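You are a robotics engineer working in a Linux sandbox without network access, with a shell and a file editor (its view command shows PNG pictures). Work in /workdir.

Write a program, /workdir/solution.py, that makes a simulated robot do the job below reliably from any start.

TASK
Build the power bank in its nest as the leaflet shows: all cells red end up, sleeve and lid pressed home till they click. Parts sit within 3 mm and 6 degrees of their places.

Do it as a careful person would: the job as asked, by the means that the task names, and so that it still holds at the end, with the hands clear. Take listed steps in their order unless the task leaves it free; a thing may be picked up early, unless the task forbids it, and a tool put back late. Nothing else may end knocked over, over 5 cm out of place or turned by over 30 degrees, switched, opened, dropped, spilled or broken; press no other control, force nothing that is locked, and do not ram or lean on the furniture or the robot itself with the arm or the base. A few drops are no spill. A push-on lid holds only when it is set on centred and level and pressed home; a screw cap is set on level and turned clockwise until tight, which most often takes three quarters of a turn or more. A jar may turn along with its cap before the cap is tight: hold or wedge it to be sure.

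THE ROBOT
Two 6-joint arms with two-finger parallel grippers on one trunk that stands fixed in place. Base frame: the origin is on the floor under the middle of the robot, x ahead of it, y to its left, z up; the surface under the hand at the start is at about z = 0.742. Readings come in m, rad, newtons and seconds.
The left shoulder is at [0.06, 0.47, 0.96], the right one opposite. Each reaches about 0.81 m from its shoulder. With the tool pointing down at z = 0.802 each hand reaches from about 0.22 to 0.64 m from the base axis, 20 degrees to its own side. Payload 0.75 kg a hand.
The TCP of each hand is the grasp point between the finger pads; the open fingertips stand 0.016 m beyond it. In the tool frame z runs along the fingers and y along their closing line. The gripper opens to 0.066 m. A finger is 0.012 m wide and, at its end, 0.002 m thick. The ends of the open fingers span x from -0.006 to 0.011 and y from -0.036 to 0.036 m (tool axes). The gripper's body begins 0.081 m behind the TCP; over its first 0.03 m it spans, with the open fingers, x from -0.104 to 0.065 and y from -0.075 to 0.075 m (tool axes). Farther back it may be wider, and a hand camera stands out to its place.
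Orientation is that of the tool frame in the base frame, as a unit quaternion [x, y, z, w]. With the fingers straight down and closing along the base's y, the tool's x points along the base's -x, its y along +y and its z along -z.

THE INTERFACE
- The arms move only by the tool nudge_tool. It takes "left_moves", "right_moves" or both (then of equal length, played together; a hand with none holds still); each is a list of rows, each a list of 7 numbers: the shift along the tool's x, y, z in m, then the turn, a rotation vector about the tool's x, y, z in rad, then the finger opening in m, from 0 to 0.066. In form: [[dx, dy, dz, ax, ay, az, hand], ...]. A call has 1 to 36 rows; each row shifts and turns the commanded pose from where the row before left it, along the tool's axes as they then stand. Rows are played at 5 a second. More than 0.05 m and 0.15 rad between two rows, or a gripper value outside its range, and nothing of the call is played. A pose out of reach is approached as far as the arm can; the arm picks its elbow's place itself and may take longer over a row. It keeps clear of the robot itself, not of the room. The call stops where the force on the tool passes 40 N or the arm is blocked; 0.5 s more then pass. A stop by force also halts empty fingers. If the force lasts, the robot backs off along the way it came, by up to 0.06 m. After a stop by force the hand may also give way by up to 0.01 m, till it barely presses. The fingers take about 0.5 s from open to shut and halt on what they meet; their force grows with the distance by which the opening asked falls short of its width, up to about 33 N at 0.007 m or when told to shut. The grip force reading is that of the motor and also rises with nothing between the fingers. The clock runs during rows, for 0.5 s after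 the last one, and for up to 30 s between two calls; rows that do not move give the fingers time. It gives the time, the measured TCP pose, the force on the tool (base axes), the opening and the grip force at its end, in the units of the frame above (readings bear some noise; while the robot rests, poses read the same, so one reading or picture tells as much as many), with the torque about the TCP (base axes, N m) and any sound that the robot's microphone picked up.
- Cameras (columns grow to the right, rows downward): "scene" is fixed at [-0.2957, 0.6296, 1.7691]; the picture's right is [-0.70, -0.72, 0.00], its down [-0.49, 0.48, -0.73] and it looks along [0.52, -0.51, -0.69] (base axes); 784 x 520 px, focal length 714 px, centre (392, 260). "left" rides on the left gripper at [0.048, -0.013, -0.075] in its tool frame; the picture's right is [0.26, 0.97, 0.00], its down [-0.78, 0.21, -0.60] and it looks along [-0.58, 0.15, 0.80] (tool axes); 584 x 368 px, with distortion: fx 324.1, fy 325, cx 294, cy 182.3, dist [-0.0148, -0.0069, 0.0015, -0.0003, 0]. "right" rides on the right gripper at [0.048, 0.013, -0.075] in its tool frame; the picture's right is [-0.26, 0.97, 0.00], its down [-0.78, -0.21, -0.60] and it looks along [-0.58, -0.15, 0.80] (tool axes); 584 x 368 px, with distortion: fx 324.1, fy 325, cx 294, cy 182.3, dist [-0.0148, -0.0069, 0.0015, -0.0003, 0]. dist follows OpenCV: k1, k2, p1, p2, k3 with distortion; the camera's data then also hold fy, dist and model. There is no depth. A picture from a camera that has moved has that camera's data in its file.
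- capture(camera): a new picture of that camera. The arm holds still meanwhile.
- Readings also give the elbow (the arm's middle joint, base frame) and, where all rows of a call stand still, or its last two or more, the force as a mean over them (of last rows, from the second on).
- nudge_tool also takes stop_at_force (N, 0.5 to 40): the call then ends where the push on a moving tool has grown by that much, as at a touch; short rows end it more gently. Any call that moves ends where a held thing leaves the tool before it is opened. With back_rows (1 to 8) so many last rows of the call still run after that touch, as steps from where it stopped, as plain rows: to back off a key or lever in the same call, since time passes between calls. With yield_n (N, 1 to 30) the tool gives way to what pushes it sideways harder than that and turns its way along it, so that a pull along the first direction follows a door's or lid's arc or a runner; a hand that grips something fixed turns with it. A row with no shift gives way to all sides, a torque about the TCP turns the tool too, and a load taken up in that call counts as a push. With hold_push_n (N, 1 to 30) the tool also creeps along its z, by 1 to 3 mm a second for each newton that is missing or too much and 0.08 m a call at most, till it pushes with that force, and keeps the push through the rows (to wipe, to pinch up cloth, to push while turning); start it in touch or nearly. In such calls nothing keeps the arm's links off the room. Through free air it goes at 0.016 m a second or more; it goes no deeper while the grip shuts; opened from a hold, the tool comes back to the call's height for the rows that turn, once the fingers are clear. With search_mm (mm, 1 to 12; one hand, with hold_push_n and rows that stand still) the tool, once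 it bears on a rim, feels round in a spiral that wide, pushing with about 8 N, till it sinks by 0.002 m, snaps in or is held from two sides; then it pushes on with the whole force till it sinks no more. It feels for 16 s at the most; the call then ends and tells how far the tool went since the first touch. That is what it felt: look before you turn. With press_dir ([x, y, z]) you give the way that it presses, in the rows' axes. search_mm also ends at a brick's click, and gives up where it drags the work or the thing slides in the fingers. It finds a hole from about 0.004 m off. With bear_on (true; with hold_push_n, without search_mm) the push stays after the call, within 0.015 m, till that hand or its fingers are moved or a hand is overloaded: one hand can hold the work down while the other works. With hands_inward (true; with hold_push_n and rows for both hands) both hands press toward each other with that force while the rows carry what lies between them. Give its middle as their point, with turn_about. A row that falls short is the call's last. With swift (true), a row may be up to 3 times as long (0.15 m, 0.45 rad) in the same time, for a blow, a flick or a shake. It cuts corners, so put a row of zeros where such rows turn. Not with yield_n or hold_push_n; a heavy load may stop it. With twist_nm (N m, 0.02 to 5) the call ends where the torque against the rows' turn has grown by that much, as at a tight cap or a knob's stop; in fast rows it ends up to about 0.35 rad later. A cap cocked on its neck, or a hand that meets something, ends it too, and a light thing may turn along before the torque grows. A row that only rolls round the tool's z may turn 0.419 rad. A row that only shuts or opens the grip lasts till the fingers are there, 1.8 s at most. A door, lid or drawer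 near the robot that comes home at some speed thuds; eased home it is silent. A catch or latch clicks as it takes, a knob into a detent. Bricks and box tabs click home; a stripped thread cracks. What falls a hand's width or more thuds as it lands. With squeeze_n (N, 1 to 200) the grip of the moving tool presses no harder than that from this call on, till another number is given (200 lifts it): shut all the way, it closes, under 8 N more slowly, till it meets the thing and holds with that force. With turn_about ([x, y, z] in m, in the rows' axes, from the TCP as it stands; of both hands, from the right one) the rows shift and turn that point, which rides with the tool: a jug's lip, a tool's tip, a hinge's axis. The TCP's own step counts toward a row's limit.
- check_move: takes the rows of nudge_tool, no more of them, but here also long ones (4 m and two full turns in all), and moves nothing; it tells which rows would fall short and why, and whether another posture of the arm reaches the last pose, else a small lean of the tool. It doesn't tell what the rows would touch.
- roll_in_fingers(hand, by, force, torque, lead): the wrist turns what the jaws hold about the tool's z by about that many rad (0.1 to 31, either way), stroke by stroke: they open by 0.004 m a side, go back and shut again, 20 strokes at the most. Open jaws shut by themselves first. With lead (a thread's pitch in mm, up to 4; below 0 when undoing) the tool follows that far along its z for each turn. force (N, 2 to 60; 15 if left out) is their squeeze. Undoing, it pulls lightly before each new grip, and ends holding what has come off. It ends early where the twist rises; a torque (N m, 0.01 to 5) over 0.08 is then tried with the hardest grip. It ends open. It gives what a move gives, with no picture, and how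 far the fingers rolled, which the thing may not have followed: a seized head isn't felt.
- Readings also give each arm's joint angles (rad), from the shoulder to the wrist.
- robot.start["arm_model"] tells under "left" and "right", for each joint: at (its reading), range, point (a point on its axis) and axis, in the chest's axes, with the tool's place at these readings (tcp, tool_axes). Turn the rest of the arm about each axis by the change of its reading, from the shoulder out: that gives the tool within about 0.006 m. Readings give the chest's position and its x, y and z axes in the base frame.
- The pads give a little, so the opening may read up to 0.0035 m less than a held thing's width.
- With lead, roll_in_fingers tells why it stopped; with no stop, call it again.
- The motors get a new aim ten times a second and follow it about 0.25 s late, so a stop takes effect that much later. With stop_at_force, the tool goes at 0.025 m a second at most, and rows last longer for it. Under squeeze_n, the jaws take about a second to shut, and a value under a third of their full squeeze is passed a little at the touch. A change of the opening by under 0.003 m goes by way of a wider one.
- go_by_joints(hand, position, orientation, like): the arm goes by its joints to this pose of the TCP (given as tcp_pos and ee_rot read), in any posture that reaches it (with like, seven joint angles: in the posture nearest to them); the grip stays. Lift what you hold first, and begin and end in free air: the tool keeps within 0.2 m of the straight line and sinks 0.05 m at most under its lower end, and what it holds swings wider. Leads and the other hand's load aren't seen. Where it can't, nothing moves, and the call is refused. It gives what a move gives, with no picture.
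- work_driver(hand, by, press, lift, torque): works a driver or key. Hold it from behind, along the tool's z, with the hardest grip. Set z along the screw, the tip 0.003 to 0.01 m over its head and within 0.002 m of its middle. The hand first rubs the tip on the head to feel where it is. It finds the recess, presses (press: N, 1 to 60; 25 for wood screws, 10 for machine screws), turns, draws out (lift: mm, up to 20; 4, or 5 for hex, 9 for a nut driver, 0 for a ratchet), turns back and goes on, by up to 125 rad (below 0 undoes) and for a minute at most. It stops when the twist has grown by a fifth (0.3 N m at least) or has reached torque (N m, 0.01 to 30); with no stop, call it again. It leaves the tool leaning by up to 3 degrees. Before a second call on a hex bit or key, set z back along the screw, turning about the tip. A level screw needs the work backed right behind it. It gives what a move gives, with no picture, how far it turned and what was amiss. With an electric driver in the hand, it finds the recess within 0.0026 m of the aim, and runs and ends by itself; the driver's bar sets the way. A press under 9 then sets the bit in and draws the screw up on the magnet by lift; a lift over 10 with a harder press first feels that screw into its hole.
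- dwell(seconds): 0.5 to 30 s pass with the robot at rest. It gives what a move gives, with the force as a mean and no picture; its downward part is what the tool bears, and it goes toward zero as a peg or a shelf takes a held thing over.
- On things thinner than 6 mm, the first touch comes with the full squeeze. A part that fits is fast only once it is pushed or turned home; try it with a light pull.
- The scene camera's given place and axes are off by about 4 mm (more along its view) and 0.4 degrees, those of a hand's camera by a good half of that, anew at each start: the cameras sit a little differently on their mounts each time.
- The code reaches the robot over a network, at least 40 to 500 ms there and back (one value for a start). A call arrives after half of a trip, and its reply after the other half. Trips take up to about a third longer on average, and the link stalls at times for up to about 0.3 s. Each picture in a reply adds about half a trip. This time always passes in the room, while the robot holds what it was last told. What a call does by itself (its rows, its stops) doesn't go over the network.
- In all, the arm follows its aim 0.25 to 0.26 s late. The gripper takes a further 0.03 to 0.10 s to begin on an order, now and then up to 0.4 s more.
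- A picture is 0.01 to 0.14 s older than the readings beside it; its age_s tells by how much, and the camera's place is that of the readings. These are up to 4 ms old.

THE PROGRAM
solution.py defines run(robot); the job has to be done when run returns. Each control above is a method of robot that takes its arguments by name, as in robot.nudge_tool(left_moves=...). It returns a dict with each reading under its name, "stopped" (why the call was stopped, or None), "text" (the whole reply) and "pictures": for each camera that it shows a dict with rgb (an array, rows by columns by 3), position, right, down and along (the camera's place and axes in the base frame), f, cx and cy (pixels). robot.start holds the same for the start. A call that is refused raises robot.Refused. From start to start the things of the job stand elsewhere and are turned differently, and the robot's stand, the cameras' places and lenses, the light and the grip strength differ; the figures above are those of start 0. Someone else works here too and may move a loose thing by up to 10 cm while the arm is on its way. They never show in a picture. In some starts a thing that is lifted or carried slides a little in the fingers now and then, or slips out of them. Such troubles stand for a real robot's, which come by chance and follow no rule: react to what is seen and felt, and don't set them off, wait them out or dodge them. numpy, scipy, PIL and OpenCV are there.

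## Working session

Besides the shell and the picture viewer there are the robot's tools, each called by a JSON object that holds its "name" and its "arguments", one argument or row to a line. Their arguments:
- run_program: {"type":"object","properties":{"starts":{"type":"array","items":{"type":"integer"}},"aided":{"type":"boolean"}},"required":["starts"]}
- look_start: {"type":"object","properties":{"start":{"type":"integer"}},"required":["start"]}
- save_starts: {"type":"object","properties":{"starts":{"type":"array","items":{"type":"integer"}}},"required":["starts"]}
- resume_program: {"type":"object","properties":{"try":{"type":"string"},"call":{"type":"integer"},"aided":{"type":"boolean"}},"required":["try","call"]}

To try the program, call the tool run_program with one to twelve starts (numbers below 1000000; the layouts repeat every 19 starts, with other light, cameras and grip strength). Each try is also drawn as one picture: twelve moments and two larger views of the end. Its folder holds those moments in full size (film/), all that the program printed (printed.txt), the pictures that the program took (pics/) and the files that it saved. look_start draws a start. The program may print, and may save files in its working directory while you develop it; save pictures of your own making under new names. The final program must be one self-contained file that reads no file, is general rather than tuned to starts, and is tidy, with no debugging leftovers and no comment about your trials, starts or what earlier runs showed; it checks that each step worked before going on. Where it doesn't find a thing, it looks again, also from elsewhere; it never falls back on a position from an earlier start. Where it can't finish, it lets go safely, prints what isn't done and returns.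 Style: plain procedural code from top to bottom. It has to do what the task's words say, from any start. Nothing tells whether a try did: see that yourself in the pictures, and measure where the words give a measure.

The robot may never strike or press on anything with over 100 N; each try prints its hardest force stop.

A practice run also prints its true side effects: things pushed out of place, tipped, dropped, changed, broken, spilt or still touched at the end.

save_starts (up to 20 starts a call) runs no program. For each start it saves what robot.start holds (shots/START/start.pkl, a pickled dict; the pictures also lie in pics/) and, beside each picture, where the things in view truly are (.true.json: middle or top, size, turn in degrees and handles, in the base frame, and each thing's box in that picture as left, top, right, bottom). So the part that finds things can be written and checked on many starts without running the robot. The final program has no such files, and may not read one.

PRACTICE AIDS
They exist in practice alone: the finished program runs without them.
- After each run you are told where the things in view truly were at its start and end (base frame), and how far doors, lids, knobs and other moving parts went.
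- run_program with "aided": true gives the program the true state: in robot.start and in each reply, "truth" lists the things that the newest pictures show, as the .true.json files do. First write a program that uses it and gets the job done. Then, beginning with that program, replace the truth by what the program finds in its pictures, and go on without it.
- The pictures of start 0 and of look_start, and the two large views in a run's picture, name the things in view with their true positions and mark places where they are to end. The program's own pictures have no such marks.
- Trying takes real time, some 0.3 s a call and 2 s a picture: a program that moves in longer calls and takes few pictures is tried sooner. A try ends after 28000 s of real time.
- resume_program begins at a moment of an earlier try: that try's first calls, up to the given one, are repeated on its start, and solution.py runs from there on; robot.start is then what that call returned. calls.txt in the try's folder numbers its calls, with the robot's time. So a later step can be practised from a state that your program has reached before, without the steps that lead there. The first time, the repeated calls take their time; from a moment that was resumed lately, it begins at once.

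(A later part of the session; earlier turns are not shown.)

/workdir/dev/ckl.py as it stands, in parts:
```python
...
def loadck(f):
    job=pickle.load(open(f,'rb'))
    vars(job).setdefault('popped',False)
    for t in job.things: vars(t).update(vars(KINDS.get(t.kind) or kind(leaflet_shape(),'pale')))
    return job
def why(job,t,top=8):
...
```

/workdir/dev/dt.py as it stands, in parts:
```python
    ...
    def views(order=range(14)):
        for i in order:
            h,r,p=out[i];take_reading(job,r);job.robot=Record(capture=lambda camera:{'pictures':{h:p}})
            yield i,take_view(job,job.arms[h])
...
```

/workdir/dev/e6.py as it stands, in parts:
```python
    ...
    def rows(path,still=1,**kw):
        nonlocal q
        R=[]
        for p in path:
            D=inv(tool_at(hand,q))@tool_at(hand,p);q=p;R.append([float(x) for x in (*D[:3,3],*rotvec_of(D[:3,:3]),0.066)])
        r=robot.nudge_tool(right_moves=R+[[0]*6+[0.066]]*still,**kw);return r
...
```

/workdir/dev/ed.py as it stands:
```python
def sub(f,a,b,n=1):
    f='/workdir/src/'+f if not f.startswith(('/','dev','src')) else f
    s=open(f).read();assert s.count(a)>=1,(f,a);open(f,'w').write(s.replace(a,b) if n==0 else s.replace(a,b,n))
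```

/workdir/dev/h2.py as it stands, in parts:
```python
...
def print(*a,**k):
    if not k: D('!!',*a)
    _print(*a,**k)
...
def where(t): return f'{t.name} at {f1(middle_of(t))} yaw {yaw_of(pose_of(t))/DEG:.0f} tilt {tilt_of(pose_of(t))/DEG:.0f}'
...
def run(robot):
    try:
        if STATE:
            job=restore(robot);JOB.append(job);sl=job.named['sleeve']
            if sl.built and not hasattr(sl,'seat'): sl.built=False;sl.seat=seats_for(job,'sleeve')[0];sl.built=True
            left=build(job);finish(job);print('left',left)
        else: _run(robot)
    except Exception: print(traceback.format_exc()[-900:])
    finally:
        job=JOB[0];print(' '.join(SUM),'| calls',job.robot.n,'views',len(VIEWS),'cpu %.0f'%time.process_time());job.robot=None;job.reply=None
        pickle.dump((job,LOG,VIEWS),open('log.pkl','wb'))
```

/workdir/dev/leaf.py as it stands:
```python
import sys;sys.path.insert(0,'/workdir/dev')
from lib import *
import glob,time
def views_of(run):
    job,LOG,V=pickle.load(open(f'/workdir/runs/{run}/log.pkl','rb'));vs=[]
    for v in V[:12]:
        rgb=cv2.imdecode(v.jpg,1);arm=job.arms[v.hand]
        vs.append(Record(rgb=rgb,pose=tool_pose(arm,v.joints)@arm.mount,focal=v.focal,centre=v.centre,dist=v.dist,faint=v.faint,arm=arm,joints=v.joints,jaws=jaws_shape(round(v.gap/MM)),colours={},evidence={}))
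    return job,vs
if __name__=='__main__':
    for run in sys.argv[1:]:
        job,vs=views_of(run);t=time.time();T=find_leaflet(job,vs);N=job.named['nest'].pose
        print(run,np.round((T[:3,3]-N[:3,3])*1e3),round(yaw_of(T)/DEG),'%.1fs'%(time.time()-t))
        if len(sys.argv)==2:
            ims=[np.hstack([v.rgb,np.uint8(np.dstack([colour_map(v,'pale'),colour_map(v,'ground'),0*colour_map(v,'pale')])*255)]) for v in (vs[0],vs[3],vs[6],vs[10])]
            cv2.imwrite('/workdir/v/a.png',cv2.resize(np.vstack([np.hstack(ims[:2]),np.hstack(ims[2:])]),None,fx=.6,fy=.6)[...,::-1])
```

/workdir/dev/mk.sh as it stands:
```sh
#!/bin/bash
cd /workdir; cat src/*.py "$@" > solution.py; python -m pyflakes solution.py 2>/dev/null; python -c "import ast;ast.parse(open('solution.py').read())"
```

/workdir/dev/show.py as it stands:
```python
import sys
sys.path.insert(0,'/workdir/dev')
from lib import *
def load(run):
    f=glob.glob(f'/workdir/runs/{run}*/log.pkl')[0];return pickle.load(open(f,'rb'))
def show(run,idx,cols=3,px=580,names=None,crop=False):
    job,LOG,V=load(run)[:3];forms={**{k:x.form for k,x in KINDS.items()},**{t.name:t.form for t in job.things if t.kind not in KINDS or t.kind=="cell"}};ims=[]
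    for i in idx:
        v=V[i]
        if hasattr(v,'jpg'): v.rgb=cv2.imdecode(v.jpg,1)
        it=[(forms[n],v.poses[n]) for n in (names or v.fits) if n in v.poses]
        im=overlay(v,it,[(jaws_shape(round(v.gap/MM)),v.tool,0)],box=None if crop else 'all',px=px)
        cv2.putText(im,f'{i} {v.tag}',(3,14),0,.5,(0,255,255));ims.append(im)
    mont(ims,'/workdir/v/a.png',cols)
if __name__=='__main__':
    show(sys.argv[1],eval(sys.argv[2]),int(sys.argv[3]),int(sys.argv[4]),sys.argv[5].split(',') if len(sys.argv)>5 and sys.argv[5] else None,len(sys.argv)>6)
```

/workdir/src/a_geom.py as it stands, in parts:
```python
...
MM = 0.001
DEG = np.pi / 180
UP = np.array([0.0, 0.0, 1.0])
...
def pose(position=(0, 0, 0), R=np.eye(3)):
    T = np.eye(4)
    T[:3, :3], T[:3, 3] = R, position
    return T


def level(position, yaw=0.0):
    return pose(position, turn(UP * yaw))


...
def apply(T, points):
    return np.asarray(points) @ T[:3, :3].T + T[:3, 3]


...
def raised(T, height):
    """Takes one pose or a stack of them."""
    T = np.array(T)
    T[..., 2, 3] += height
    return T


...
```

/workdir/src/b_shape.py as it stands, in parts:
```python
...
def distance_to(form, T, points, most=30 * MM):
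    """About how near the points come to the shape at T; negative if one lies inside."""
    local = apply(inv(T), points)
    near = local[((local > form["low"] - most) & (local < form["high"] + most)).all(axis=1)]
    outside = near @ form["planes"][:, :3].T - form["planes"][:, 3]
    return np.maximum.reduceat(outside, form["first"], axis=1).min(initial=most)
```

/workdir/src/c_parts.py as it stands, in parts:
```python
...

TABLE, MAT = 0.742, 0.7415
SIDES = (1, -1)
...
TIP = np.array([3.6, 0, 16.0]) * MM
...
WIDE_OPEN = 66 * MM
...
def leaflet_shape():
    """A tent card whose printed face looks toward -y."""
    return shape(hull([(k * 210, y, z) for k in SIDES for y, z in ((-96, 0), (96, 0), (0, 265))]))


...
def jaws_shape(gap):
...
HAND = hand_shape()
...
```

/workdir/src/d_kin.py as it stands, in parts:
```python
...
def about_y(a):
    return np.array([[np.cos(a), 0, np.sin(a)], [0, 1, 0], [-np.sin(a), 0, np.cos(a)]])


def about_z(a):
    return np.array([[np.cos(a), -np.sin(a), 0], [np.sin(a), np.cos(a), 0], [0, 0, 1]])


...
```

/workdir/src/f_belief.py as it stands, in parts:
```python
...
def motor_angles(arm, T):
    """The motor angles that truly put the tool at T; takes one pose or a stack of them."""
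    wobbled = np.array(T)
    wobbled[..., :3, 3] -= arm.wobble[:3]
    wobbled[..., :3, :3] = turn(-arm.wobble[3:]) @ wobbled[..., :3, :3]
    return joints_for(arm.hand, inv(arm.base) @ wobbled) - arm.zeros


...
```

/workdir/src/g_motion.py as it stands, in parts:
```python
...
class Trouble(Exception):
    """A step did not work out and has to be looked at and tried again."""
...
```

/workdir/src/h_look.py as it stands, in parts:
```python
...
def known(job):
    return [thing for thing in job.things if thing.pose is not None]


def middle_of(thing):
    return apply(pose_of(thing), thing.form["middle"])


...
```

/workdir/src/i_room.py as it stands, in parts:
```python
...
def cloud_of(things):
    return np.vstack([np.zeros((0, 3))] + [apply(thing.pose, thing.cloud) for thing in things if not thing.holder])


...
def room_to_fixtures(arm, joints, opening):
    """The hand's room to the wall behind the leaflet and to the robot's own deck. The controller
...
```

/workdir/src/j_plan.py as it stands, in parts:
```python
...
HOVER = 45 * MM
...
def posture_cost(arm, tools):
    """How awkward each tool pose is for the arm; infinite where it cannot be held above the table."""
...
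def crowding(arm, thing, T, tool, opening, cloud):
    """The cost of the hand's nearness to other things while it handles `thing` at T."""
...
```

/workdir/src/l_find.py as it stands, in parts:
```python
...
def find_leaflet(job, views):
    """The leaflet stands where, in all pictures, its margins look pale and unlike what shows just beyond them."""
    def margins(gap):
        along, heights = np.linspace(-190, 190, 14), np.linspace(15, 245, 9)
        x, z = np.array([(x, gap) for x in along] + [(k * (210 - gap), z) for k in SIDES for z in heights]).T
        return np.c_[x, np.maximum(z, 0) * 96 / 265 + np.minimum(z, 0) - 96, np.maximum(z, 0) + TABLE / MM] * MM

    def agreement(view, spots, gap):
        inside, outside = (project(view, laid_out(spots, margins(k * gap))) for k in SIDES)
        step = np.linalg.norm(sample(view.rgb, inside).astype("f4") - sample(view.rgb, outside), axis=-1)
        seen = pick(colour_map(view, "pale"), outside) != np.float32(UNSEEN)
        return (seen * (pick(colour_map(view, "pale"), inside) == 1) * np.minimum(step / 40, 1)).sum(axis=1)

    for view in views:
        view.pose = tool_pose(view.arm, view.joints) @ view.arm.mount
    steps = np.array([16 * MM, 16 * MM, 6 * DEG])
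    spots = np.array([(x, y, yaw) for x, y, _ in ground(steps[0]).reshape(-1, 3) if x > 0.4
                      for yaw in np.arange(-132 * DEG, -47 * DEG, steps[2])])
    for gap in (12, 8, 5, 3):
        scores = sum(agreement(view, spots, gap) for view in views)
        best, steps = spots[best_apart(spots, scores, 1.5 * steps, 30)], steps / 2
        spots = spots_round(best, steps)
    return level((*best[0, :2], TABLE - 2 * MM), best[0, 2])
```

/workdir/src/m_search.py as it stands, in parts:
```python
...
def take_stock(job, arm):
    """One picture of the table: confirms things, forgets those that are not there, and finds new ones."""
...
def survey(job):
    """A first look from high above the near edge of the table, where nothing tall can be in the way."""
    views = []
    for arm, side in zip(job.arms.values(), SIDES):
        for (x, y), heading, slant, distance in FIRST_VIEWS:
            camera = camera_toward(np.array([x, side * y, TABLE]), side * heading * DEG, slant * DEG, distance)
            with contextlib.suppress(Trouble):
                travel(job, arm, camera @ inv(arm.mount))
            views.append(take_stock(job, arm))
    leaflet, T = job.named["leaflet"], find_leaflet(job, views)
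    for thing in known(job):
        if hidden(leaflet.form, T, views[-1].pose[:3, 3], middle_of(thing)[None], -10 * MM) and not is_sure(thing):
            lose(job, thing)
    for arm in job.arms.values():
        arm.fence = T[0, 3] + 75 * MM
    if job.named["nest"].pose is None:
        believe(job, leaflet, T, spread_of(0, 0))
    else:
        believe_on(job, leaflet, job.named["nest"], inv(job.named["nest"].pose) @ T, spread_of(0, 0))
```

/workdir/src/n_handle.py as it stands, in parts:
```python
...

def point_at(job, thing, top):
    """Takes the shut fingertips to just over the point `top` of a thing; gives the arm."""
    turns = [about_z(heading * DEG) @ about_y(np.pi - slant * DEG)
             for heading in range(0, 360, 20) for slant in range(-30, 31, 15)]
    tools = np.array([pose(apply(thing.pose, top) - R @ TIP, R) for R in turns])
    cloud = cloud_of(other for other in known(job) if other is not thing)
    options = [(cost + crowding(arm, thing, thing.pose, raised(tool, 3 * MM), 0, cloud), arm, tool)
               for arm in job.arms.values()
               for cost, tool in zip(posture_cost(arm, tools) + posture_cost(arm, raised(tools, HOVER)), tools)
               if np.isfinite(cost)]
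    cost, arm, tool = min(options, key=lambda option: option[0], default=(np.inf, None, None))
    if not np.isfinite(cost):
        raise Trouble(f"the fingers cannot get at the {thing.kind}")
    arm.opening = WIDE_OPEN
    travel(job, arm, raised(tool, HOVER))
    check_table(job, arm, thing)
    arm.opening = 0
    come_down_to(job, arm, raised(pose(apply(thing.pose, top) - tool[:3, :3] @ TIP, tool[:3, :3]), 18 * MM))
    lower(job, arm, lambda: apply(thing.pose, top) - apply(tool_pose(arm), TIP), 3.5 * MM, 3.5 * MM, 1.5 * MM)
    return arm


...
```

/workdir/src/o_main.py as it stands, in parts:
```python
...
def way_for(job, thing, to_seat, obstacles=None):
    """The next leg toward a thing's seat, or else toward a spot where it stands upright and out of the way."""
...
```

```bash
cd /workdir; cat > /tmp/e.py <<'EOF'
import sys; sys.path.insert(0,'dev')
from ed import sub
sub('src/l_find.py','''        return np.c_[x, np.maximum(z, 0) * 96 / 265 + np.minimum(z, 0) - 96, np.maximum(z, 0) + TABLE / MM] * MM''',
'''        return np.c_[x, np.where(z > 0, z * 96 / 265, z) - 96, np.maximum(z, 0)] * MM + BARE_TABLE * UP''')
sub('src/l_find.py','level((*best[0, :2], TABLE - 2 * MM), best[0, 2])','level((*best[0, :2], BARE_TABLE), best[0, 2])')
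sub('src/c_parts.py','TABLE, MAT = 0.742, 0.7415','TABLE, MAT, BARE_TABLE = 0.742, 0.7415, 0.7395')
sub('src/c_parts.py','''"""A tent card whose printed face looks toward -y."""''','''"""A tent card whose printed face looks toward -y, with some room to spare at its sides."""''')
sub('src/c_parts.py','(k * 210, y, z)','(k * 214, y, z)')
sub('src/m_search.py','''            views.append(take_stock(job, arm))
''','''            views.append(take_stock(job, arm))
            views[-1].evidence, views[-1].colours = {}, {}
''')
sub('src/n_handle.py','''    turns = [about_z(heading * DEG) @ about_y(np.pi - slant * DEG)
             for heading in range(0, 360, 20) for slant in range(-30, 31, 15)]
    tools = np.array([pose(apply(thing.pose, top) - R @ TIP, R) for R in turns])
    cloud = cloud_of(other for other in known(job) if other is not thing)
    options = [(cost + crowding(arm, thing, thing.pose, raised(tool, 3 * MM), 0, cloud), arm, tool)
               for arm in job.arms.values()
               for cost, tool in zip(posture_cost(arm, tools) + posture_cost(arm, raised(tools, HOVER)), tools)
               if np.isfinite(cost)]
    cost, arm, tool = min(options, key=lambda option: option[0], default=(np.inf, None, None))
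    if not np.isfinite(cost):
        raise Trouble(f"the fingers cannot get at the {thing.kind}")
    arm.opening = WIDE_OPEN
''','''    arm, tool = way_to_point(job, thing, top, range(0, 31, 15), (0, 180)) or way_to_point(
        job, thing, top, range(20, 71, 10), range(0, 360, 30)) or (None, None)
    if not arm:
        raise Trouble(f"the fingers cannot get at the {thing.kind}")
    arm.opening = WIDE_OPEN
''')
sub('src/n_handle.py','''def point_at(job, thing, top):''','''def way_to_point(job, thing, top, slants, rolls):
    """The best arm and tool pose, of those with these angles, for the shut fingertips to touch the point `top`."""
    turns = [about_z(heading * DEG) @ about_y(np.pi - slant * DEG) @ about_z(roll * DEG)
             for heading in range(0, 360, 10) for slant in slants for roll in rolls]
    tools = np.array([pose(apply(thing.pose, top) - R @ TIP, R) for R in turns])
    options = [(cost, arm, tool) for arm in job.arms.values()
               for cost, tool in zip(posture_cost(arm, tools) + posture_cost(arm, raised(tools, HOVER)), tools)]
    cloud, best, least = cloud_of(other for other in known(job) if other is not thing), None, np.inf
    for cost, arm, tool in sorted(options, key=lambda option: option[0]):
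        if cost < least:
            cost += crowding(arm, thing, thing.pose, raised(tool, 3 * MM), 0, cloud)
            best, least = ((arm, tool), cost) if cost < least else (best, least)
    return best


def point_at(job, thing, top):''')
s=open('dev/h2.py').read()
s=s.replace("'cpu %.0f'%time.process_time())","'cpu %.0f'%time.process_time(),'MB',__import__('resource').getrusage(0).ru_maxrss//1024)")
open('dev/h2.py','w').write(s)
EOF
python /tmp/e.py; python dev/leaf.py 058_start76 058_start62 059_start79 059_start80 059_start82 059_start88; cat > /tmp/t.py <<'EOF'
import sys;sys.path.insert(0,'/workdir/dev')
from ckl import *
job=loadck('/workdir/runs/059_start79/ck_1123.pkl');t=job.named['cell 2']
points = apply(t.pose, t.cloud) - middle_of(t)
top = t.cloud[np.argmax(points[:, 2] - np.linalg.norm(points[:, :2], axis=1))]
for a in ((range(0, 31, 15), (0, 180)),(range(20, 71, 10), range(0, 360, 30))):
    t0=time.time();r=way_to_point(job,t,top,*a);print(r and (r[0].hand,r[1],motor_angles(*r)),time.time()-t0)
job=loadck('/workdir/runs/058_start76/ck_0799.pkl');t=job.named['lid']
t0=time.time();r=way_to_point(job,t,np.array([0,.003,.013]),range(0, 31, 15), (0, 180));print(r and (r[0].hand,r[1],motor_angles(*r)),time.time()-t0)
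EOF
ls runs/059_start79/ck_11* runs/058_start76/ck_07*; python /tmp/t.py
```

```text
058_start76 [177.  -6.  -9.] -91 2.7s
058_start62 [179.  -3.  -9.] -91 2.4s
059_start79 [175.  23.  -9.] -92 2.7s
059_start80 [179.   2.  -9.] -90 2.4s
059_start82 [186.  -0.  -9.] -91 2.5s
059_start88 [179.   1.  -9.] -91 2.4s
runs/058_start76/ck_0716.pkl
runs/058_start76/ck_0761.pkl
runs/058_start76/ck_0799.pkl
runs/059_start79/ck_1120.pkl
runs/059_start79/ck_1123.pkl
runs/059_start79/ck_1126.pkl
runs/059_start79/ck_1127.pkl
None 0.005494117736816406
None 0.23619341850280762
('right', array([[ 0.17,  0.98,  0.04,  0.4 ],
       [ 0.95, -0.17,  0.25, -0.01],
       [ 0.26,  0.  , -0.97,  0.86],
       [ 0.  ,  0.  ,  0.  ,  1.  ]]), array([0.89, 0.71, 1.19, 0.17, 0.98, 2.55])) 0.0792078971862793
```

```bash
cd /workdir; sed -i 's/z \* 96 \/ 265, z) - 96, np.maximum/z * 96 \/ 265, z) - 91, np.maximum/' src/l_find.py; sed -i 's/with some room to spare at its sides/with some room to spare round it/' src/c_parts.py; cat > /tmp/t.py <<'EOF'
import sys;sys.path.insert(0,'/workdir/dev')
from ckl import *
job=loadck('/workdir/runs/059_start79/ck_1123.pkl');t=job.named['cell 2'];arm=job.arms['left']
print(middle_of(t),job.named['leaflet'].pose[:3,3],arm.fence,arm.zeros)
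cloud=cloud_of(o for o in known(job) if o is not t);jaws=jaws_shape(0)
for back in (0,-.025):
  top=middle_of(t)+(back,0,.009);rows=[]
  for h in range(0,360,10):
    for s in range(20,81,10):
      for r in range(0,360,30):
        R=about_z(h*DEG)@about_y(np.pi-s*DEG)@about_z(r*DEG);tool=pose(top-R@TIP,R);c=posture_cost(arm,tool)+posture_cost(arm,raised(tool,HOVER))
        if np.isfinite(c):
            x=(room_to_fixtures(arm,motor_angles(arm,tool),0),distance_to(HAND,tool,cloud)-3*MM,distance_to(jaws,tool,cloud));rows.append((min(x),h,s,r,round(float(c),1),np.round(np.array(x)*1e3)))
  print(len(rows));[print(r[1:]) for r in sorted(rows,key=lambda r:-r[0])[:5]]
EOF
python /tmp/t.py
```

```text
[0.71 0.19 0.75] [ 0.67 -0.03  0.74] 0.7509999999999998 [ 0.01  0.   -0.   -0.07 -0.05 -0.03]
82
(310, 50, 90, 5.3, array([23., -2.,  4.]))
(310, 50, 0, 6.0, array([11., -5.,  3.]))
(310, 50, 330, 6.3, array([-7., -7.,  6.]))
(320, 50, 90, 5.3, array([28., -7.,  3.]))
(310, 50, 270, 6.4, array([-9., -3.,  4.]))
173
(310, 50, 270, 4.5, array([16.,  2.,  3.]))
(310, 40, 60, 3.9, array([28.,  0.,  2.]))
(300, 40, 60, 5.4, array([22., -0.,  3.]))
(300, 50, 330, 4.7, array([ 6., -2.,  4.]))
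(300, 50, 0, 4.6, array([22., -3.,  3.]))
```

```bash
cd /workdir; cat > /tmp/t.py <<'EOF'
import sys;sys.path.insert(0,'/workdir/dev')
from ckl import *
job=loadck('/workdir/runs/059_start79/ck_0274.pkl');t=job.named['cell 2'];arm=job.arms['left']
leg=way_for(job,t,False)
if leg:
    tool=t.pose@leg.grip;print(leg.cost,tool,distance_to(HAND,tool,cloud_of([job.named['leaflet']])),apply(leg.grip,TIP))
why(job,t,6)
EOF
python /tmp/t.py; grep -E "!!" runs/059_start87/dbg.txt runs/059_start78/dbg.txt | cut -c1-220;  grep -n -B14 -A3 "green is not in the fingers" runs/059_start87/dbg.txt | cut -c1-150
```

```text
27.94087290732478 [[ 0.85  0.23  0.47  0.7 ]
 [ 0.42 -0.84 -0.36  0.24]
 [ 0.31  0.5  -0.81  0.76]
 [ 0.    0.    0.    1.  ]] 0.003961752920783393 [-0.    0.    0.05]
left reachable 30 of 3648 (without hover) 30
   [25.3 -1.7 -0.8 17.2] cost 2.5 z [ 0.31 -0.42 -0.85] x [0.92 0.35 0.17] tip [-3.  2. 21.] leaflet
   [ 7.2 -1.7  1.9 20. ] cost 4.7 z [ 0.47 -0.36 -0.81] x [0.85 0.42 0.31] tip [-3.  2. 57.] leaflet
   [14.9 -1.8  1.6 19.5] cost 2.6 z [ 0.47 -0.36 -0.81] x [0.85 0.42 0.31] tip [-3.  2. 49.] leaflet
   [ 3.2 -2.2 -1.8 14.6] cost 2.4 z [ 0.61 -0.28 -0.74] x [-0.76 -0.47 -0.45] tip [-3.  2. 50.] leaflet
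   [ 3.7 -2.3 -1.4 12.6] cost 1.8 z [ 0.47 -0.36 -0.81] x [-0.85 -0.42 -0.31] tip [-3.  2. 21.] leaflet
   [12.9 -2.4 -2.7 13.5] cost 2.5 z [ 0.61 -0.28 -0.74] x [-0.76 -0.47 -0.45] tip [-3.  2. 40.] leaflet
right reachable 0 of 3648 (without hover) 0
runs/059_start87/dbg.txt:[119] !! Setback: the green is not in the fingers.
runs/059_start87/dbg.txt:[139] !! Setback: the right arm did not get there (stopped in row 7 (right hand): the held thing left the tool; the commanded pose is now the measured one).
runs/059_start87/dbg.txt:[149] !! Setback: no way is found to take the green to its place.
runs/059_start87/dbg.txt:[174] !! Setback: no way is found to take the green to its place.
runs/059_start87/dbg.txt:[378] !! Setback: the cell is no longer in the fingers.
runs/059_start87/dbg.txt:[790] !! The power bank is built; sleeve and lid have clicked.
runs/059_start87/dbg.txt:[790] !! cap green green <thud> slide green cage c1 c4 c5 c5 c3 c6 c2 blue red button sleeve <snap> [red -1.5 -0.9] lid P <snap> | calls 790 views 137 cpu 254
runs/059_start78/dbg.txt:[61] !! Setback: the cap is not where it was.
runs/059_start78/dbg.txt:[672] !! Setback: the right arm did not get there (stopped in row 34 (right hand): the held thing left the tool; the commanded pose is now the measured one).
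runs/059_start78/dbg.txt:[755] !! The power bank is built; sleeve and lid have clicked.
runs/059_start78/dbg.txt:[755] !! cap cap green cage c2 c6 c1 c3 c5 c4 blue red button sleeve <snap> [red 0.3 -0.0] lid lid P <snap> | calls 755 views 129 cpu 213
76-[98]        -0.7 0.3 -0.1 p -5.3 s 1.6  2.1 -2.8 -22.6
77-[99]   at 0.7 -0.5 -1.1 -0.0 -0.3 0.0 lift 0.0 p -4.9
78-[106]   look23r: nest 0.89/0.7/0.0 cap 0.59/0.9/0.6
79-[106]   sits False -0.2 -0.4 -0.3 2.1 1.7 -0.6
80-[106]   sits True -0.3 -0.5 -0.5 0.2 -0.0 -0.1
81-[106]   way green  seat  right cost 5.3 final True tilt 20 camup True tip 0.0 0.0 0.2 lift 13 to 452.3 -0.6 756.2 t 1.2
82-[106] == green at 468.4 -208.3 755.9 yaw 90 tilt 0 right final True t 296
83-[109]   look24r: green 0.97/1.0/0.5 blue 0.96/1.0/0.3
84-[112]   look25r: green 0.97/1.0/0.1 blue 0.92/0.6/0.0
85-[112]        0.6 0.8 -15.7 p -0.2 s 7.8 F -0.1 0.4 -10.1
86-[113]        1.5 -0.3 -6.3 p -1.7 s 3.2 F 2.6 -3.1 -10.5
87-[114]        4.1 0.2 -1.4 p -3.3 s 0.0 F -5.1 -3.5 -15.4
88-[115]        1.8 0.5 -0.7 p -4.0 s 0.0 F -5.0 -3.9 -17.5
89-[116]        0.4 0.0 -1.2 p -3.6 s 1.7 F -5.2 -3.2 -17.0
90:[119] !! Setback: the green is not in the fingers.
91-[122]   face 468.6 -208.1 756.2 green right
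92-[123]   look26r: lid? 1.00/0.1/0.0 green 0.95/1.0/6.1 blue 0.93/0.6/0.3
93-[123]   way green  seat  right cost 5.3 final True tilt 20 camup True tip 0.0 0.0 0.2 lift 13 to 452.3 -0.6 756.2 t 1.1
```

```bash
cd /workdir; dev/mk.sh dev/h2.py
```

```text
(no output)
```

{"name": "run_program", "arguments": {
  "starts": [96,102,103,104,112,98]
}}

```text
start 96: the program ran to its end; ended at 892 s after 731 calls; force stops 0; side effects: none; picture: runs/060_start96/film.png
truly, at the start (base frame, m): bottom cap middle [0.261, 0.011, 0.749], turned 180.0 degrees; green contact board middle [0.414, -0.25, 0.756], turned -92.0 degrees; cell cage middle [0.311, 0.334, 0.782], turned -61.0 degrees; cell middle [0.264, 0.267, 0.774], turned -21.0 degrees; cell middle [0.484, 0.143, 0.772], turned 141.0 degrees; cell middle [0.323, 0.164, 0.774], turned -68.0 degrees; cell middle [0.34, 0.118, 0.774], turned 87.0 degrees; cell middle [0.275, 0.073, 0.774], turned 78.0 degrees; cell middle [0.272, -0.057, 0.774], turned -4.0 degrees; blue contact board middle [0.411, -0.35, 0.759], turned -92.0 degrees; red control board middle [0.408, -0.45, 0.76], turned -92.0 degrees; power button middle [0.227, -0.184, 0.747], turned 146.0 degrees; sleeve middle [0.301, -0.356, 0.781], turned -163.0 degrees; port lid middle [0.278, -0.115, 0.749], turned 175.0 degrees; cell stand middle [0.415, 0.145, 0.753], turned -90.0 degrees; leaflet middle [0.572, -0.155, 0.873], turned -90.0 degrees
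truly, at the end (base frame, m): bottom cap middle [0.4, -0.099, 0.755], turned 90.0 degrees; cell middle [0.411, -0.099, 0.791], turned 71.0 degrees; blue contact board middle [0.401, -0.099, 0.827], turned 90.0 degrees; red control board middle [0.4, -0.1, 0.836], turned -89.0 degrees; power button middle [0.389, -0.1, 0.84], turned 93.0 degrees; sleeve middle [0.4, -0.099, 0.795], turned 91.0 degrees; port lid middle [0.4, -0.099, 0.839], turned -89.0 degrees; board rest middle [0.411, -0.35, 0.748], turned -92.0 degrees; cable box middle [0.34, -0.775, 0.749], turned -92.0 degrees; cell stand middle [0.415, 0.145, 0.753], turned -90.0 degrees
Setback: the cage is not where it was.
The power bank is built; sleeve and lid have clicked.
cap green cage cage c6 c2 c3 c4 c1 c5 c5 blue red button sleeve <snap> [red 0.1 -0.8] lid <snap> | calls 731 views 127 cpu 127 MB 289

start 102: the program ran to its end; ended at 1209 s after 752 calls; force stops 0; side effects: none; picture: runs/060_start102/film.png
truly, at the start (base frame, m): bottom cap middle [0.319, -0.03, 0.749], turned 151.0 degrees; green contact board middle [0.465, -0.17, 0.756], turned -90.0 degrees; cell cage middle [0.395, 0.305, 0.782], turned 103.0 degrees; cell middle [0.449, 0.414, 0.774], turned 38.0 degrees; cell middle [0.554, 0.339, 0.749], turned 87.0 degrees; cell middle [0.359, 0.229, 0.774], turned -162.0 degrees; cell middle [0.468, 0.2, 0.779], turned 32.0 degrees; cell middle [0.355, 0.106, 0.774], turned 59.0 degrees; cell middle [0.399, 0.079, 0.774], turned -38.0 degrees; blue contact board middle [0.465, -0.27, 0.759], turned -90.0 degrees; red control board middle [0.465, -0.37, 0.76], turned -90.0 degrees; power button middle [0.374, -0.233, 0.748], turned 152.0 degrees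; sleeve middle [0.341, -0.374, 0.781], turned -165.0 degrees; port lid middle [0.361, -0.16, 0.749], turned 107.0 degrees; cell stand middle [0.467, 0.22, 0.753], turned -88.0 degrees; board rest middle [0.465, -0.27, 0.748], turned -90.0 degrees
truly, at the end (base frame, m): bottom cap middle [0.45, 0.001, 0.755], turned 90.0 degrees; red control board middle [0.451, 0.001, 0.836], turned -90.0 degrees; power button middle [0.44, 0.001, 0.84], turned -74.0 degrees; sleeve middle [0.45, 0.001, 0.795], turned 90.0 degrees; port lid middle [0.45, 0.001, 0.839], turned -90.0 degrees; charger middle [0.293, -0.675, 0.753], turned -90.0 degrees; boxed phone middle [0.17, -0.675, 0.75], turned -88.0 degrees; cable box middle [0.39, -0.675, 0.749], turned -92.0 degrees; board rest middle [0.465, -0.27, 0.748], turned -90.0 degrees; cell stand middle [0.466, 0.221, 0.753], turned -88.0 degrees
The power bank is built; sleeve and lid have clicked.
c1~ c1~ cap green cage c1 c6 c3 c2 c4 c5 blue red button sleeve <snap> [red 0.3 -1.0] lid <snap> | calls 752 views 127 cpu 130 MB 290

start 103: the program ran to its end; ended at 453 s after 248 calls; force stops 0; side effects: none; picture: runs/060_start103/film.png
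truly, at the start (base frame, m): bottom cap middle [0.367, 0.374, 0.749], turned -179.0 degrees; green contact board middle [0.444, -0.153, 0.756], turned -93.0 degrees; cell cage middle [0.341, 0.153, 0.782], turned 174.0 degrees; cell middle [0.608, 0.377, 0.772], turned -45.0 degrees; cell middle [0.345, 0.312, 0.774], turned 64.0 degrees; cell middle [0.397, 0.29, 0.774], turned -68.0 degrees; cell middle [0.461, 0.211, 0.779], turned 31.0 degrees; cell middle [0.498, 0.077, 0.774], turned -96.0 degrees; cell middle [0.306, 0.038, 0.774], turned 36.0 degrees; blue contact board middle [0.438, -0.252, 0.759], turned -93.0 degrees; red control board middle [0.432, -0.352, 0.76], turned -93.0 degrees; power button middle [0.515, -0.3, 0.748], turned 126.0 degrees; sleeve middle [0.334, -0.147, 0.781], turned 58.0 degrees; port lid middle [0.369, 0.027, 0.749], turned 84.0 degrees; cell stand middle [0.46, 0.231, 0.753], turned -89.0 degrees; board rest middle [0.438, -0.252, 0.748], turned -93.0 degrees
truly, at the end (base frame, m): bottom cap middle [0.45, 0.001, 0.755], turned -90.0 degrees; green contact board middle [0.519, -0.036, 0.743], turned -90.0 degrees; cell cage middle [0.341, 0.153, 0.782], turned 174.0 degrees; cell middle [0.498, 0.077, 0.774], turned -96.0 degrees; cell middle [0.306, 0.038, 0.774], turned 36.0 degrees; blue contact board middle [0.438, -0.252, 0.759], turned -93.0 degrees; red control board middle [0.432, -0.352, 0.76], turned -93.0 degrees; power button middle [0.515, -0.3, 0.748], turned 126.0 degrees; sleeve middle [0.334, -0.147, 0.781], turned 58.0 degrees; port lid middle [0.369, 0.027, 0.749], turned 84.0 degrees; charger middle [0.293, -0.675, 0.753], turned -90.0 degrees; boxed phone middle [0.17, -0.675, 0.75], turned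 -88.0 degrees; cable box middle [0.39, -0.675, 0.749], turned -92.0 degrees; board rest middle [0.438, -0.252, 0.748], turned -93.0 degrees; cell stand middle [0.46, 0.231, 0.753], turned -89.0 degrees
Setback: the right arm did not get there (stopped in row 9 (right hand): the held thing left the tool; the commanded pose is now the measured one).
Setback: no way is found to take the green to its place.
Setback: no way is found to take the green to its place.
Setback: no way is found to take the green to its place.
Setback: no way is found to take the green to its place.
Setback: no way is found to take the green to its place.
Setback: no way is found to take the green to its place.
Not done: green, cage, cell, cell, cell, cell, cell, cell, blue, red, button, sleeve, lid.
cap green <thud> slide slide slide | calls 248 views 49 cpu 91 MB 281

start 104: the program ran to its end; ended at 823 s after 669 calls; force stops 0; side effects: none; picture: runs/060_start104/film.png
truly, at the start (base frame, m): bottom cap middle [0.378, -0.061, 0.749], turned -129.0 degrees; green contact board middle [0.498, -0.159, 0.756], turned -91.0 degrees; cell cage middle [0.372, 0.233, 0.782], turned 145.0 degrees; cell middle [0.58, 0.351, 0.772], turned -129.0 degrees; cell middle [0.415, 0.375, 0.774], turned 138.0 degrees; cell middle [0.502, 0.258, 0.779], turned -3.0 degrees; cell middle [0.506, 0.218, 0.779], turned 37.0 degrees; cell middle [0.345, 0.125, 0.774], turned 86.0 degrees; cell middle [0.437, 0.157, 0.774], turned 18.0 degrees; blue contact board middle [0.496, -0.259, 0.759], turned -91.0 degrees; red control board middle [0.495, -0.359, 0.76], turned -91.0 degrees; power button middle [0.363, -0.297, 0.748], turned -25.0 degrees; sleeve middle [0.42,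 -0.448, 0.781], turned -2.0 degrees; port lid middle [0.372, -0.204, 0.749], turned -122.0 degrees; cell stand middle [0.504, 0.238, 0.753], turned -83.0 degrees; board rest middle [0.496, -0.259, 0.748], turned -91.0 degrees
truly, at the end (base frame, m): bottom cap middle [0.5, 0.0, 0.755], turned -90.0 degrees; red control board middle [0.499, 0.0, 0.836], turned -90.0 degrees; power button middle [0.488, 0.0, 0.84], turned -166.0 degrees; sleeve middle [0.499, 0.0, 0.795], turned -90.0 degrees; port lid middle [0.499, -0.001, 0.839], turned -90.0 degrees; charger middle [0.343, -0.675, 0.753], turned -90.0 degrees; boxed phone middle [0.22, -0.675, 0.75], turned -88.0 degrees; cable box middle [0.44, -0.675, 0.749], turned -92.0 degrees; board rest middle [0.496, -0.259, 0.748], turned -91.0 degrees; cell stand middle [0.503, 0.239, 0.753], turned -83.0 degrees
The power bank is built; sleeve and lid have clicked.
cap green cage c4 c5 c6 c1 c3 c2 blue red button sleeve <snap> [red 0.4 0.1] lid <snap> | calls 669 views 116 cpu 113 MB 288

start 112: the program ran to its end; ended at 1041 s after 837 calls; force stops 0; side effects: none; picture: runs/060_start112/film.png
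truly, at the start (base frame, m): bottom cap middle [0.406, -0.012, 0.749], turned 7.0 degrees; green contact board middle [0.511, -0.27, 0.756], turned -91.0 degrees; cell cage middle [0.378, 0.202, 0.782], turned -176.0 degrees; cell middle [0.556, 0.299, 0.774], turned 158.0 degrees; cell middle [0.639, 0.243, 0.772], turned 75.0 degrees; cell middle [0.645, 0.166, 0.772], turned -147.0 degrees; cell middle [0.422, 0.055, 0.774], turned -107.0 degrees; cell middle [0.501, 0.101, 0.779], turned 70.0 degrees; cell middle [0.414, -0.128, 0.751], turned -91.0 degrees; blue contact board middle [0.509, -0.37, 0.759], turned -91.0 degrees; red control board middle [0.507, -0.47, 0.76], turned -91.0 degrees; power button middle [0.339, -0.163, 0.748], turned -132.0 degrees; sleeve middle [0.399, -0.547, 0.781], turned -122.0 degrees; port lid middle [0.384, -0.229, 0.749], turned 96.0 degrees; board rest middle [0.509, -0.37, 0.748], turned -91.0 degrees; leaflet middle [0.676, -0.119, 0.873], turned -89.0 degrees
truly, at the end (base frame, m): bottom cap middle [0.5, -0.1, 0.755], turned 90.0 degrees; green contact board middle [0.5, -0.099, 0.757], turned -90.0 degrees; cell cage middle [0.5, -0.099, 0.797], turned -90.0 degrees; cell middle [0.511, -0.077, 0.791], turned 166.0 degrees; cell middle [0.511, -0.099, 0.791], turned 82.0 degrees; cell middle [0.489, -0.1, 0.791], turned -107.0 degrees; cell middle [0.489, -0.121, 0.791], turned -120.0 degrees; cell middle [0.511, -0.121, 0.791], turned -11.0 degrees; cell middle [0.489, -0.077, 0.791], turned 122.0 degrees; blue contact board middle [0.499, -0.098, 0.827], turned -90.0 degrees; power button middle [0.489, -0.1, 0.84], turned -31.0 degrees; port lid middle [0.5, -0.1, 0.837], turned -90.0 degrees; board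 rest middle [0.509, -0.37, 0.748], turned -91.0 degrees; charger middle [0.343, -0.775, 0.753], turned -90.0 degrees; boxed phone middle [0.22, -0.775, 0.75], turned -88.0 degrees; cell stand middle [0.499, 0.159, 0.753], turned -90.0 degrees
Setback: the cell is not where it was.
Setback: the cell is not where it was.
Not done: the bank does not stand true in its nest.
c1~ c1~ c1~ cap green cage~ cage c6 c1 c2 c5 c3 c4 blue red button sleeve <snap> [red 0.2 0.0] lid P <snap> | calls 837 views 146 cpu 133 MB 289

start 98: the program ran to its end; ended at 1613 s after 1144 calls; force stops 0; side effects: none; picture: runs/060_start98/film.png
truly, at the start (base frame, m): bottom cap middle [0.388, 0.126, 0.749], turned -121.0 degrees; green contact board middle [0.514, -0.225, 0.756], turned -94.0 degrees; cell cage middle [0.385, 0.392, 0.782], turned -170.0 degrees; cell middle [0.603, 0.347, 0.749], turned -93.0 degrees; cell middle [0.447, 0.31, 0.774], turned -27.0 degrees; cell middle [0.611, 0.234, 0.749], turned 93.0 degrees; cell middle [0.519, 0.161, 0.779], turned 30.0 degrees; cell middle [0.543, 0.017, 0.756], turned -103.0 degrees; cell middle [0.503, -0.039, 0.781], turned 166.0 degrees; blue contact board middle [0.508, -0.325, 0.759], turned -94.0 degrees; red control board middle [0.502, -0.425, 0.76], turned -94.0 degrees; power button middle [0.436, -0.264, 0.748], turned -80.0 degrees; sleeve middle [0.38, -0.367, 0.781], turned -52.0 degrees; port lid middle [0.375, -0.034, 0.749], turned -89.0 degrees; cell stand middle [0.519, 0.181, 0.753], turned -90.0 degrees; board rest middle [0.508, -0.325, 0.748], turned -94.0 degrees
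truly, at the end (base frame, m): bottom cap middle [0.5, -0.05, 0.755], turned -90.0 degrees; green contact board middle [0.5, -0.05, 0.757], turned -90.0 degrees; cell cage middle [0.5, -0.049, 0.797], turned 90.0 degrees; cell middle [0.489, -0.027, 0.791], turned -168.0 degrees; cell middle [0.511, -0.071, 0.791], turned 9.0 degrees; cell middle [0.489, -0.049, 0.791], turned 136.0 degrees; cell middle [0.51, -0.049, 0.791], turned -56.0 degrees; cell middle [0.511, -0.027, 0.791], turned 101.0 degrees; cell middle [0.489, -0.072, 0.791], turned 171.0 degrees; power button middle [0.488, -0.05, 0.84], turned 15.0 degrees; sleeve middle [0.5, -0.05, 0.795], turned -91.0 degrees; port lid middle [0.5, -0.05, 0.837], turned -91.0 degrees; board rest middle [0.508, -0.325, 0.748], turned -94.0 degrees; charger middle [0.343, -0.725, 0.753], turned -90.0 degrees; boxed phone middle [0.22, -0.725, 0.75], turned -88.0 degrees; cable box middle [0.44, -0.725, 0.749], turned -92.0 degrees
Setback: the cell is not where it was.
Setback: the cell does not stand where it was put.
The power bank is built; sleeve and lid have clicked.
c6~ c3~ c3~ c1~ c2~ c2~ c2~ c1~ c1~ cap green cage c6 c3 c5 c2 c1 c4 blue red button sleeve <snap> [red 0.8 -0.1] lid P <snap, pop> S <snap> | calls 1144 views 187 cpu 213 MB 282
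```

```bash
cd /workdir; grep -n -E "==|!!|way |heard|LOSE|FOUND green|held|STOP" runs/060_start103/dbg.txt | tail -n +5 | cut -c1-170 | head -50; tail -14 runs/060_start112/dbg.txt | cut -c1-200; ls runs/060_start103/ck*
```

```text
70:[104]   way cap held seat  left cost 3.4 final True tilt 24 camup True tip 0.5 0.1 4.2 lift 0 to 456.2 -4.9 748.6 t 0.2
89:[127]   way green  seat  right cost 5.3 final True tilt 20 camup True tip 0.0 0.0 0.2 lift 11 to 455.6 -4.4 756.3 t 0.9
90:[127] == green at 449.1 -158.1 755.6 yaw 86 tilt 0 right final True t 209
98:[140]   held 0.2 -0.1 0.9 0.1 -0.3 0.1 gap 0.0445
99:[140]   way green held seat  right cost 4.2 final True tilt 20 camup True tip -0.5 -0.1 0.9 lift 11 to 455.6 -4.4 756.3 t 0.2
100:[141]    heard thud
101:[141]    STOP stopped in row 9 (right hand): the held thing left the tool; the commanded pose is now the measured one | t: 235.3 left_tcp_pos: [0.2757, 0.4468, 1.0093
102:[141] !! Setback: the right arm did not get there (stopped in row 9 (right hand): the held thing left the tool; the commanded pose is now the measured one).
103:[141]   LOSE green at 471.2 -22.4 872.1 yaw 89 tilt 6
106:[145]   FOUND green at 524.1 -43.2 751.2 yaw 90 tilt 157
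109:[148]   way green  seat  None t 1.8
110:[148]   way green  seat  None t 1.7
111:[148]   way green  seat free None t 1.7
112:[148] == slide green at 523.7 -43.5 751.1 yaw 89 tilt 157 -39.8 -4.0 0.0
124:[167]   LOSE green at 523.5 -43.7 751.3 yaw 89 tilt 157
125:[167] !! Setback: no way is found to take the green to its place.
128:[170]   FOUND green at 524.4 -42.5 742.6 yaw -90 tilt 0
131:[174]   way green  seat  None t 1.9
132:[174]   way green  seat free None t 1.7
133:[174] !! Setback: no way is found to take the green to its place.
136:[177]   way green  seat  None t 1.9
137:[177]   way green  seat free None t 1.5
138:[177] == slide green at 525.0 -42.2 742.3 yaw -91 tilt 1 -37.9 12.8 0.0
154:[201]   LOSE green at 524.4 -42.1 742.7 yaw -91 tilt 0
155:[201] !! Setback: no way is found to take the green to its place.
158:[204]   FOUND green at 525.0 -40.2 741.8 yaw 90 tilt 0
161:[207]   way green  seat  None t 1.8
162:[207]   way green  seat free None t 1.4
163:[207] !! Setback: no way is found to take the green to its place.
166:[211]   way green  seat  None t 1.5
167:[211]   way green  seat free None t 1.2
168:[211] == slide green at 525.1 -41.6 741.9 yaw 89 tilt 1 -33.2 -22.3 0.0
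188:[239]   LOSE green at 524.5 -41.2 742.9 yaw 90 tilt 0
189:[239] !! Setback: no way is found to take the green to its place.
192:[243]   FOUND green at 524.7 -41.1 743.3 yaw -90 tilt 0
195:[247]   way green  seat  None t 2.1
196:[247]   way green  seat free None t 1.9
197:[247] !! Setback: no way is found to take the green to its place.
198:[248] !! Not done: green, cage, cell, cell, cell, cell, cell, cell, blue, red, button, sleeve, lid.
199:[248] !! cap green <thud> slide slide slide | calls 248 views 49 cpu 91 MB 281
[820]       push 5 501.9 -101.8 846.6 p 7.5 F -7.6 -5.1 9.6 lead 0.1 6.7 0.0 -1.7 3.6 -0.5 dq -0.1 5.8 -0.2 -1.4 -2.5 0.5
[821]       push 6 502.0 -101.5 846.2 p 9.1 F -3.9 -2.5 10.9 lead 0.7 9.2 -0.1 -5.0 6.9 1.5 dq -0.7 6.1 1.0 1.2 -5.5 -1.5
[822]       push 7 502.2 -101.6 846.0 p 10.9 F -0.3 -1.5 13.4 lead 0.2 10.7 3.5 -3.2 5.2 -1.8 dq -0.2 7.6 -1.4 -1.2 -3.5 1.8
[823]    heard snap
[823]       push 8 502.0 -102.0 845.5 p 13.1 F -8.4 -6.7 13.2 lead 0.6 12.0 8.5 -3.1 -0.4 -1.8 dq -0.6 10.4 -5.5 -1.9 2.4 1.8
[829]   face 498.6 -101.3 839.4 lid right
[830]   look143r: nest 0.83/0.2/0.0 lid 0.65/1.0/7.9
[832]   face 498.9 -108.0 843.3 lid right
[833]   look144r: nest 0.89/0.2/0.0 lid? 0.26/1.0/0.0
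[835]   face 498.9 -108.0 843.3 lid right
[836]   look145r: nest? 0.90/0.1/0.3 lid 0.73/1.0/3.7
[836]   NEST False -0.3 -3.4 86.6 -1.0 -0.4 -0.0
[837] !! Not done: the bank does not stand true in its nest.
[837] !! c1~ c1~ c1~ cap green cage~ cage c6 c1 c2 c5 c3 c4 blue red button sleeve <snap> [red 0.2 0.0] lid P <snap> | calls 837 views 146 cpu 133 MB 289
runs/060_start103/ck_0089.pkl
runs/060_start103/ck_0127.pkl
runs/060_start103/ck_0141.pkl
runs/060_start103/ck_0167.pkl
runs/060_start103/ck_0174.pkl
runs/060_start103/ck_0201.pkl
runs/060_start103/ck_0207.pkl
runs/060_start103/ck_0239.pkl
runs/060_start103/ck_0247.pkl
runs/060_start103/ck_0248.pkl
```

```bash
cd /workdir; sed -n 110,124p runs/060_start103/dbg.txt | cut -c1-150;  sed -n 138,154p runs/060_start103/dbg.txt | cut -c1-150; python dev/show.py 060_start103 "[33,34,35,37,38,40]" 3 500; cp v/a.png v/b.png; python dev/show.py 060_start112 "[143,144,145]" 3 500; python -c "
import cv2,numpy as np
a,b=cv2.imread('v/a.png'),cv2.imread('v/b.png');cv2.imwrite('v/a.png',np.vstack([b,a]))"
```

```text
[148]   way green  seat  None t 1.7
[148]   way green  seat free None t 1.7
[148] == slide green at 523.7 -43.5 751.1 yaw 89 tilt 157 -39.8 -4.0 0.0
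[151]   look38r: green 0.96/0.4/0.3
[152]        2.1 0.8 -15.6 p -2.1 s 6.0 F 2.2 -6.6 -2.6
[153]        3.7 2.7 -4.7 p -6.9 s 0.0 F -3.2 -10.2 -9.4
[154]        0.7 1.2 -4.9 p -6.7 s 1.9 F -1.9 -10.4 -9.9
[155]        -0.2 0.4 -3.9 p -5.7 s 8.0  -1.2 -9.3 -9.0
[156]        -0.3 0.3 -0.0 p -1.7 s 5.7  1.5 -3.1 -6.2
[157]        -1.5 -1.7 4.6 p -0.6 s 3.7  2.1 -5.1 -0.1
[158]        -2.0 -2.7 6.0 p 1.7 s 2.3  1.9 -5.2 6.5
[159]        -2.4 -3.0 6.2 p 3.7 s 0.3  1.8 -6.3 14.3
[160]        -2.4 -3.1 6.1 p 4.1 s -0.1  1.2 -5.6 14.1
[161]        -2.3 -3.4 6.3 p 3.8 s 0.2  0.4 -6.2 14.2
[167]   LOSE green at 523.5 -43.7 751.3 yaw 89 tilt 157
[177] == slide green at 525.0 -42.2 742.3 yaw -91 tilt 1 -37.9 12.8 0.0
[181]   look42r: green 0.91/0.4/0.8
[182]        1.1 0.5 -15.2 p -2.6 s 5.9 F -2.3 -6.2 -7.7
[183]        1.9 3.8 -5.2 p -6.6 s 0.0 F -1.0 -8.6 -13.0
[184]        0.1 1.8 -5.7 p -6.2 s 0.0 F 2.5 -9.4 -10.6
[185]        0.4 1.1 -5.6 p -6.3 s 2.5 F 2.7 -7.6 -14.4
[186]        -0.0 0.3 -4.2 p -5.1 s 1.2 F 2.8 -5.4 -15.3
[187]        -0.9 -0.6 -4.2 p -3.9 s 1.2 F 2.9 -6.0 -10.4
[188]        -1.0 -0.9 -4.3 p -2.7 s 1.3 F 2.6 -6.6 -5.0
[189]        -1.3 -1.3 -4.4 p -1.3 s 0.0 F 2.9 -7.1 0.1
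[190]        -1.6 -1.5 -4.0 p -1.7 s 0.0 F 2.4 -12.3 8.1
[191]        -1.7 -1.5 -4.0 p -1.8 s 0.0 F 2.5 -15.6 13.6
[192]        0.2 -0.1 -4.0 p -1.8 s 5.8  3.0 -15.5 12.7
[193]        0.0 -0.2 -3.8 p 3.8 s 0.2  2.4 -3.8 9.1
[194]        -0.1 -0.3 -3.7 p 3.9 s 0.1  2.2 -3.4 7.9
[195]        -0.2 -0.5 -3.9 p 4.1 s -0.1  2.0 -3.8 9.1
[201]   LOSE green at 524.4 -42.1 742.7 yaw -91 tilt 0
```

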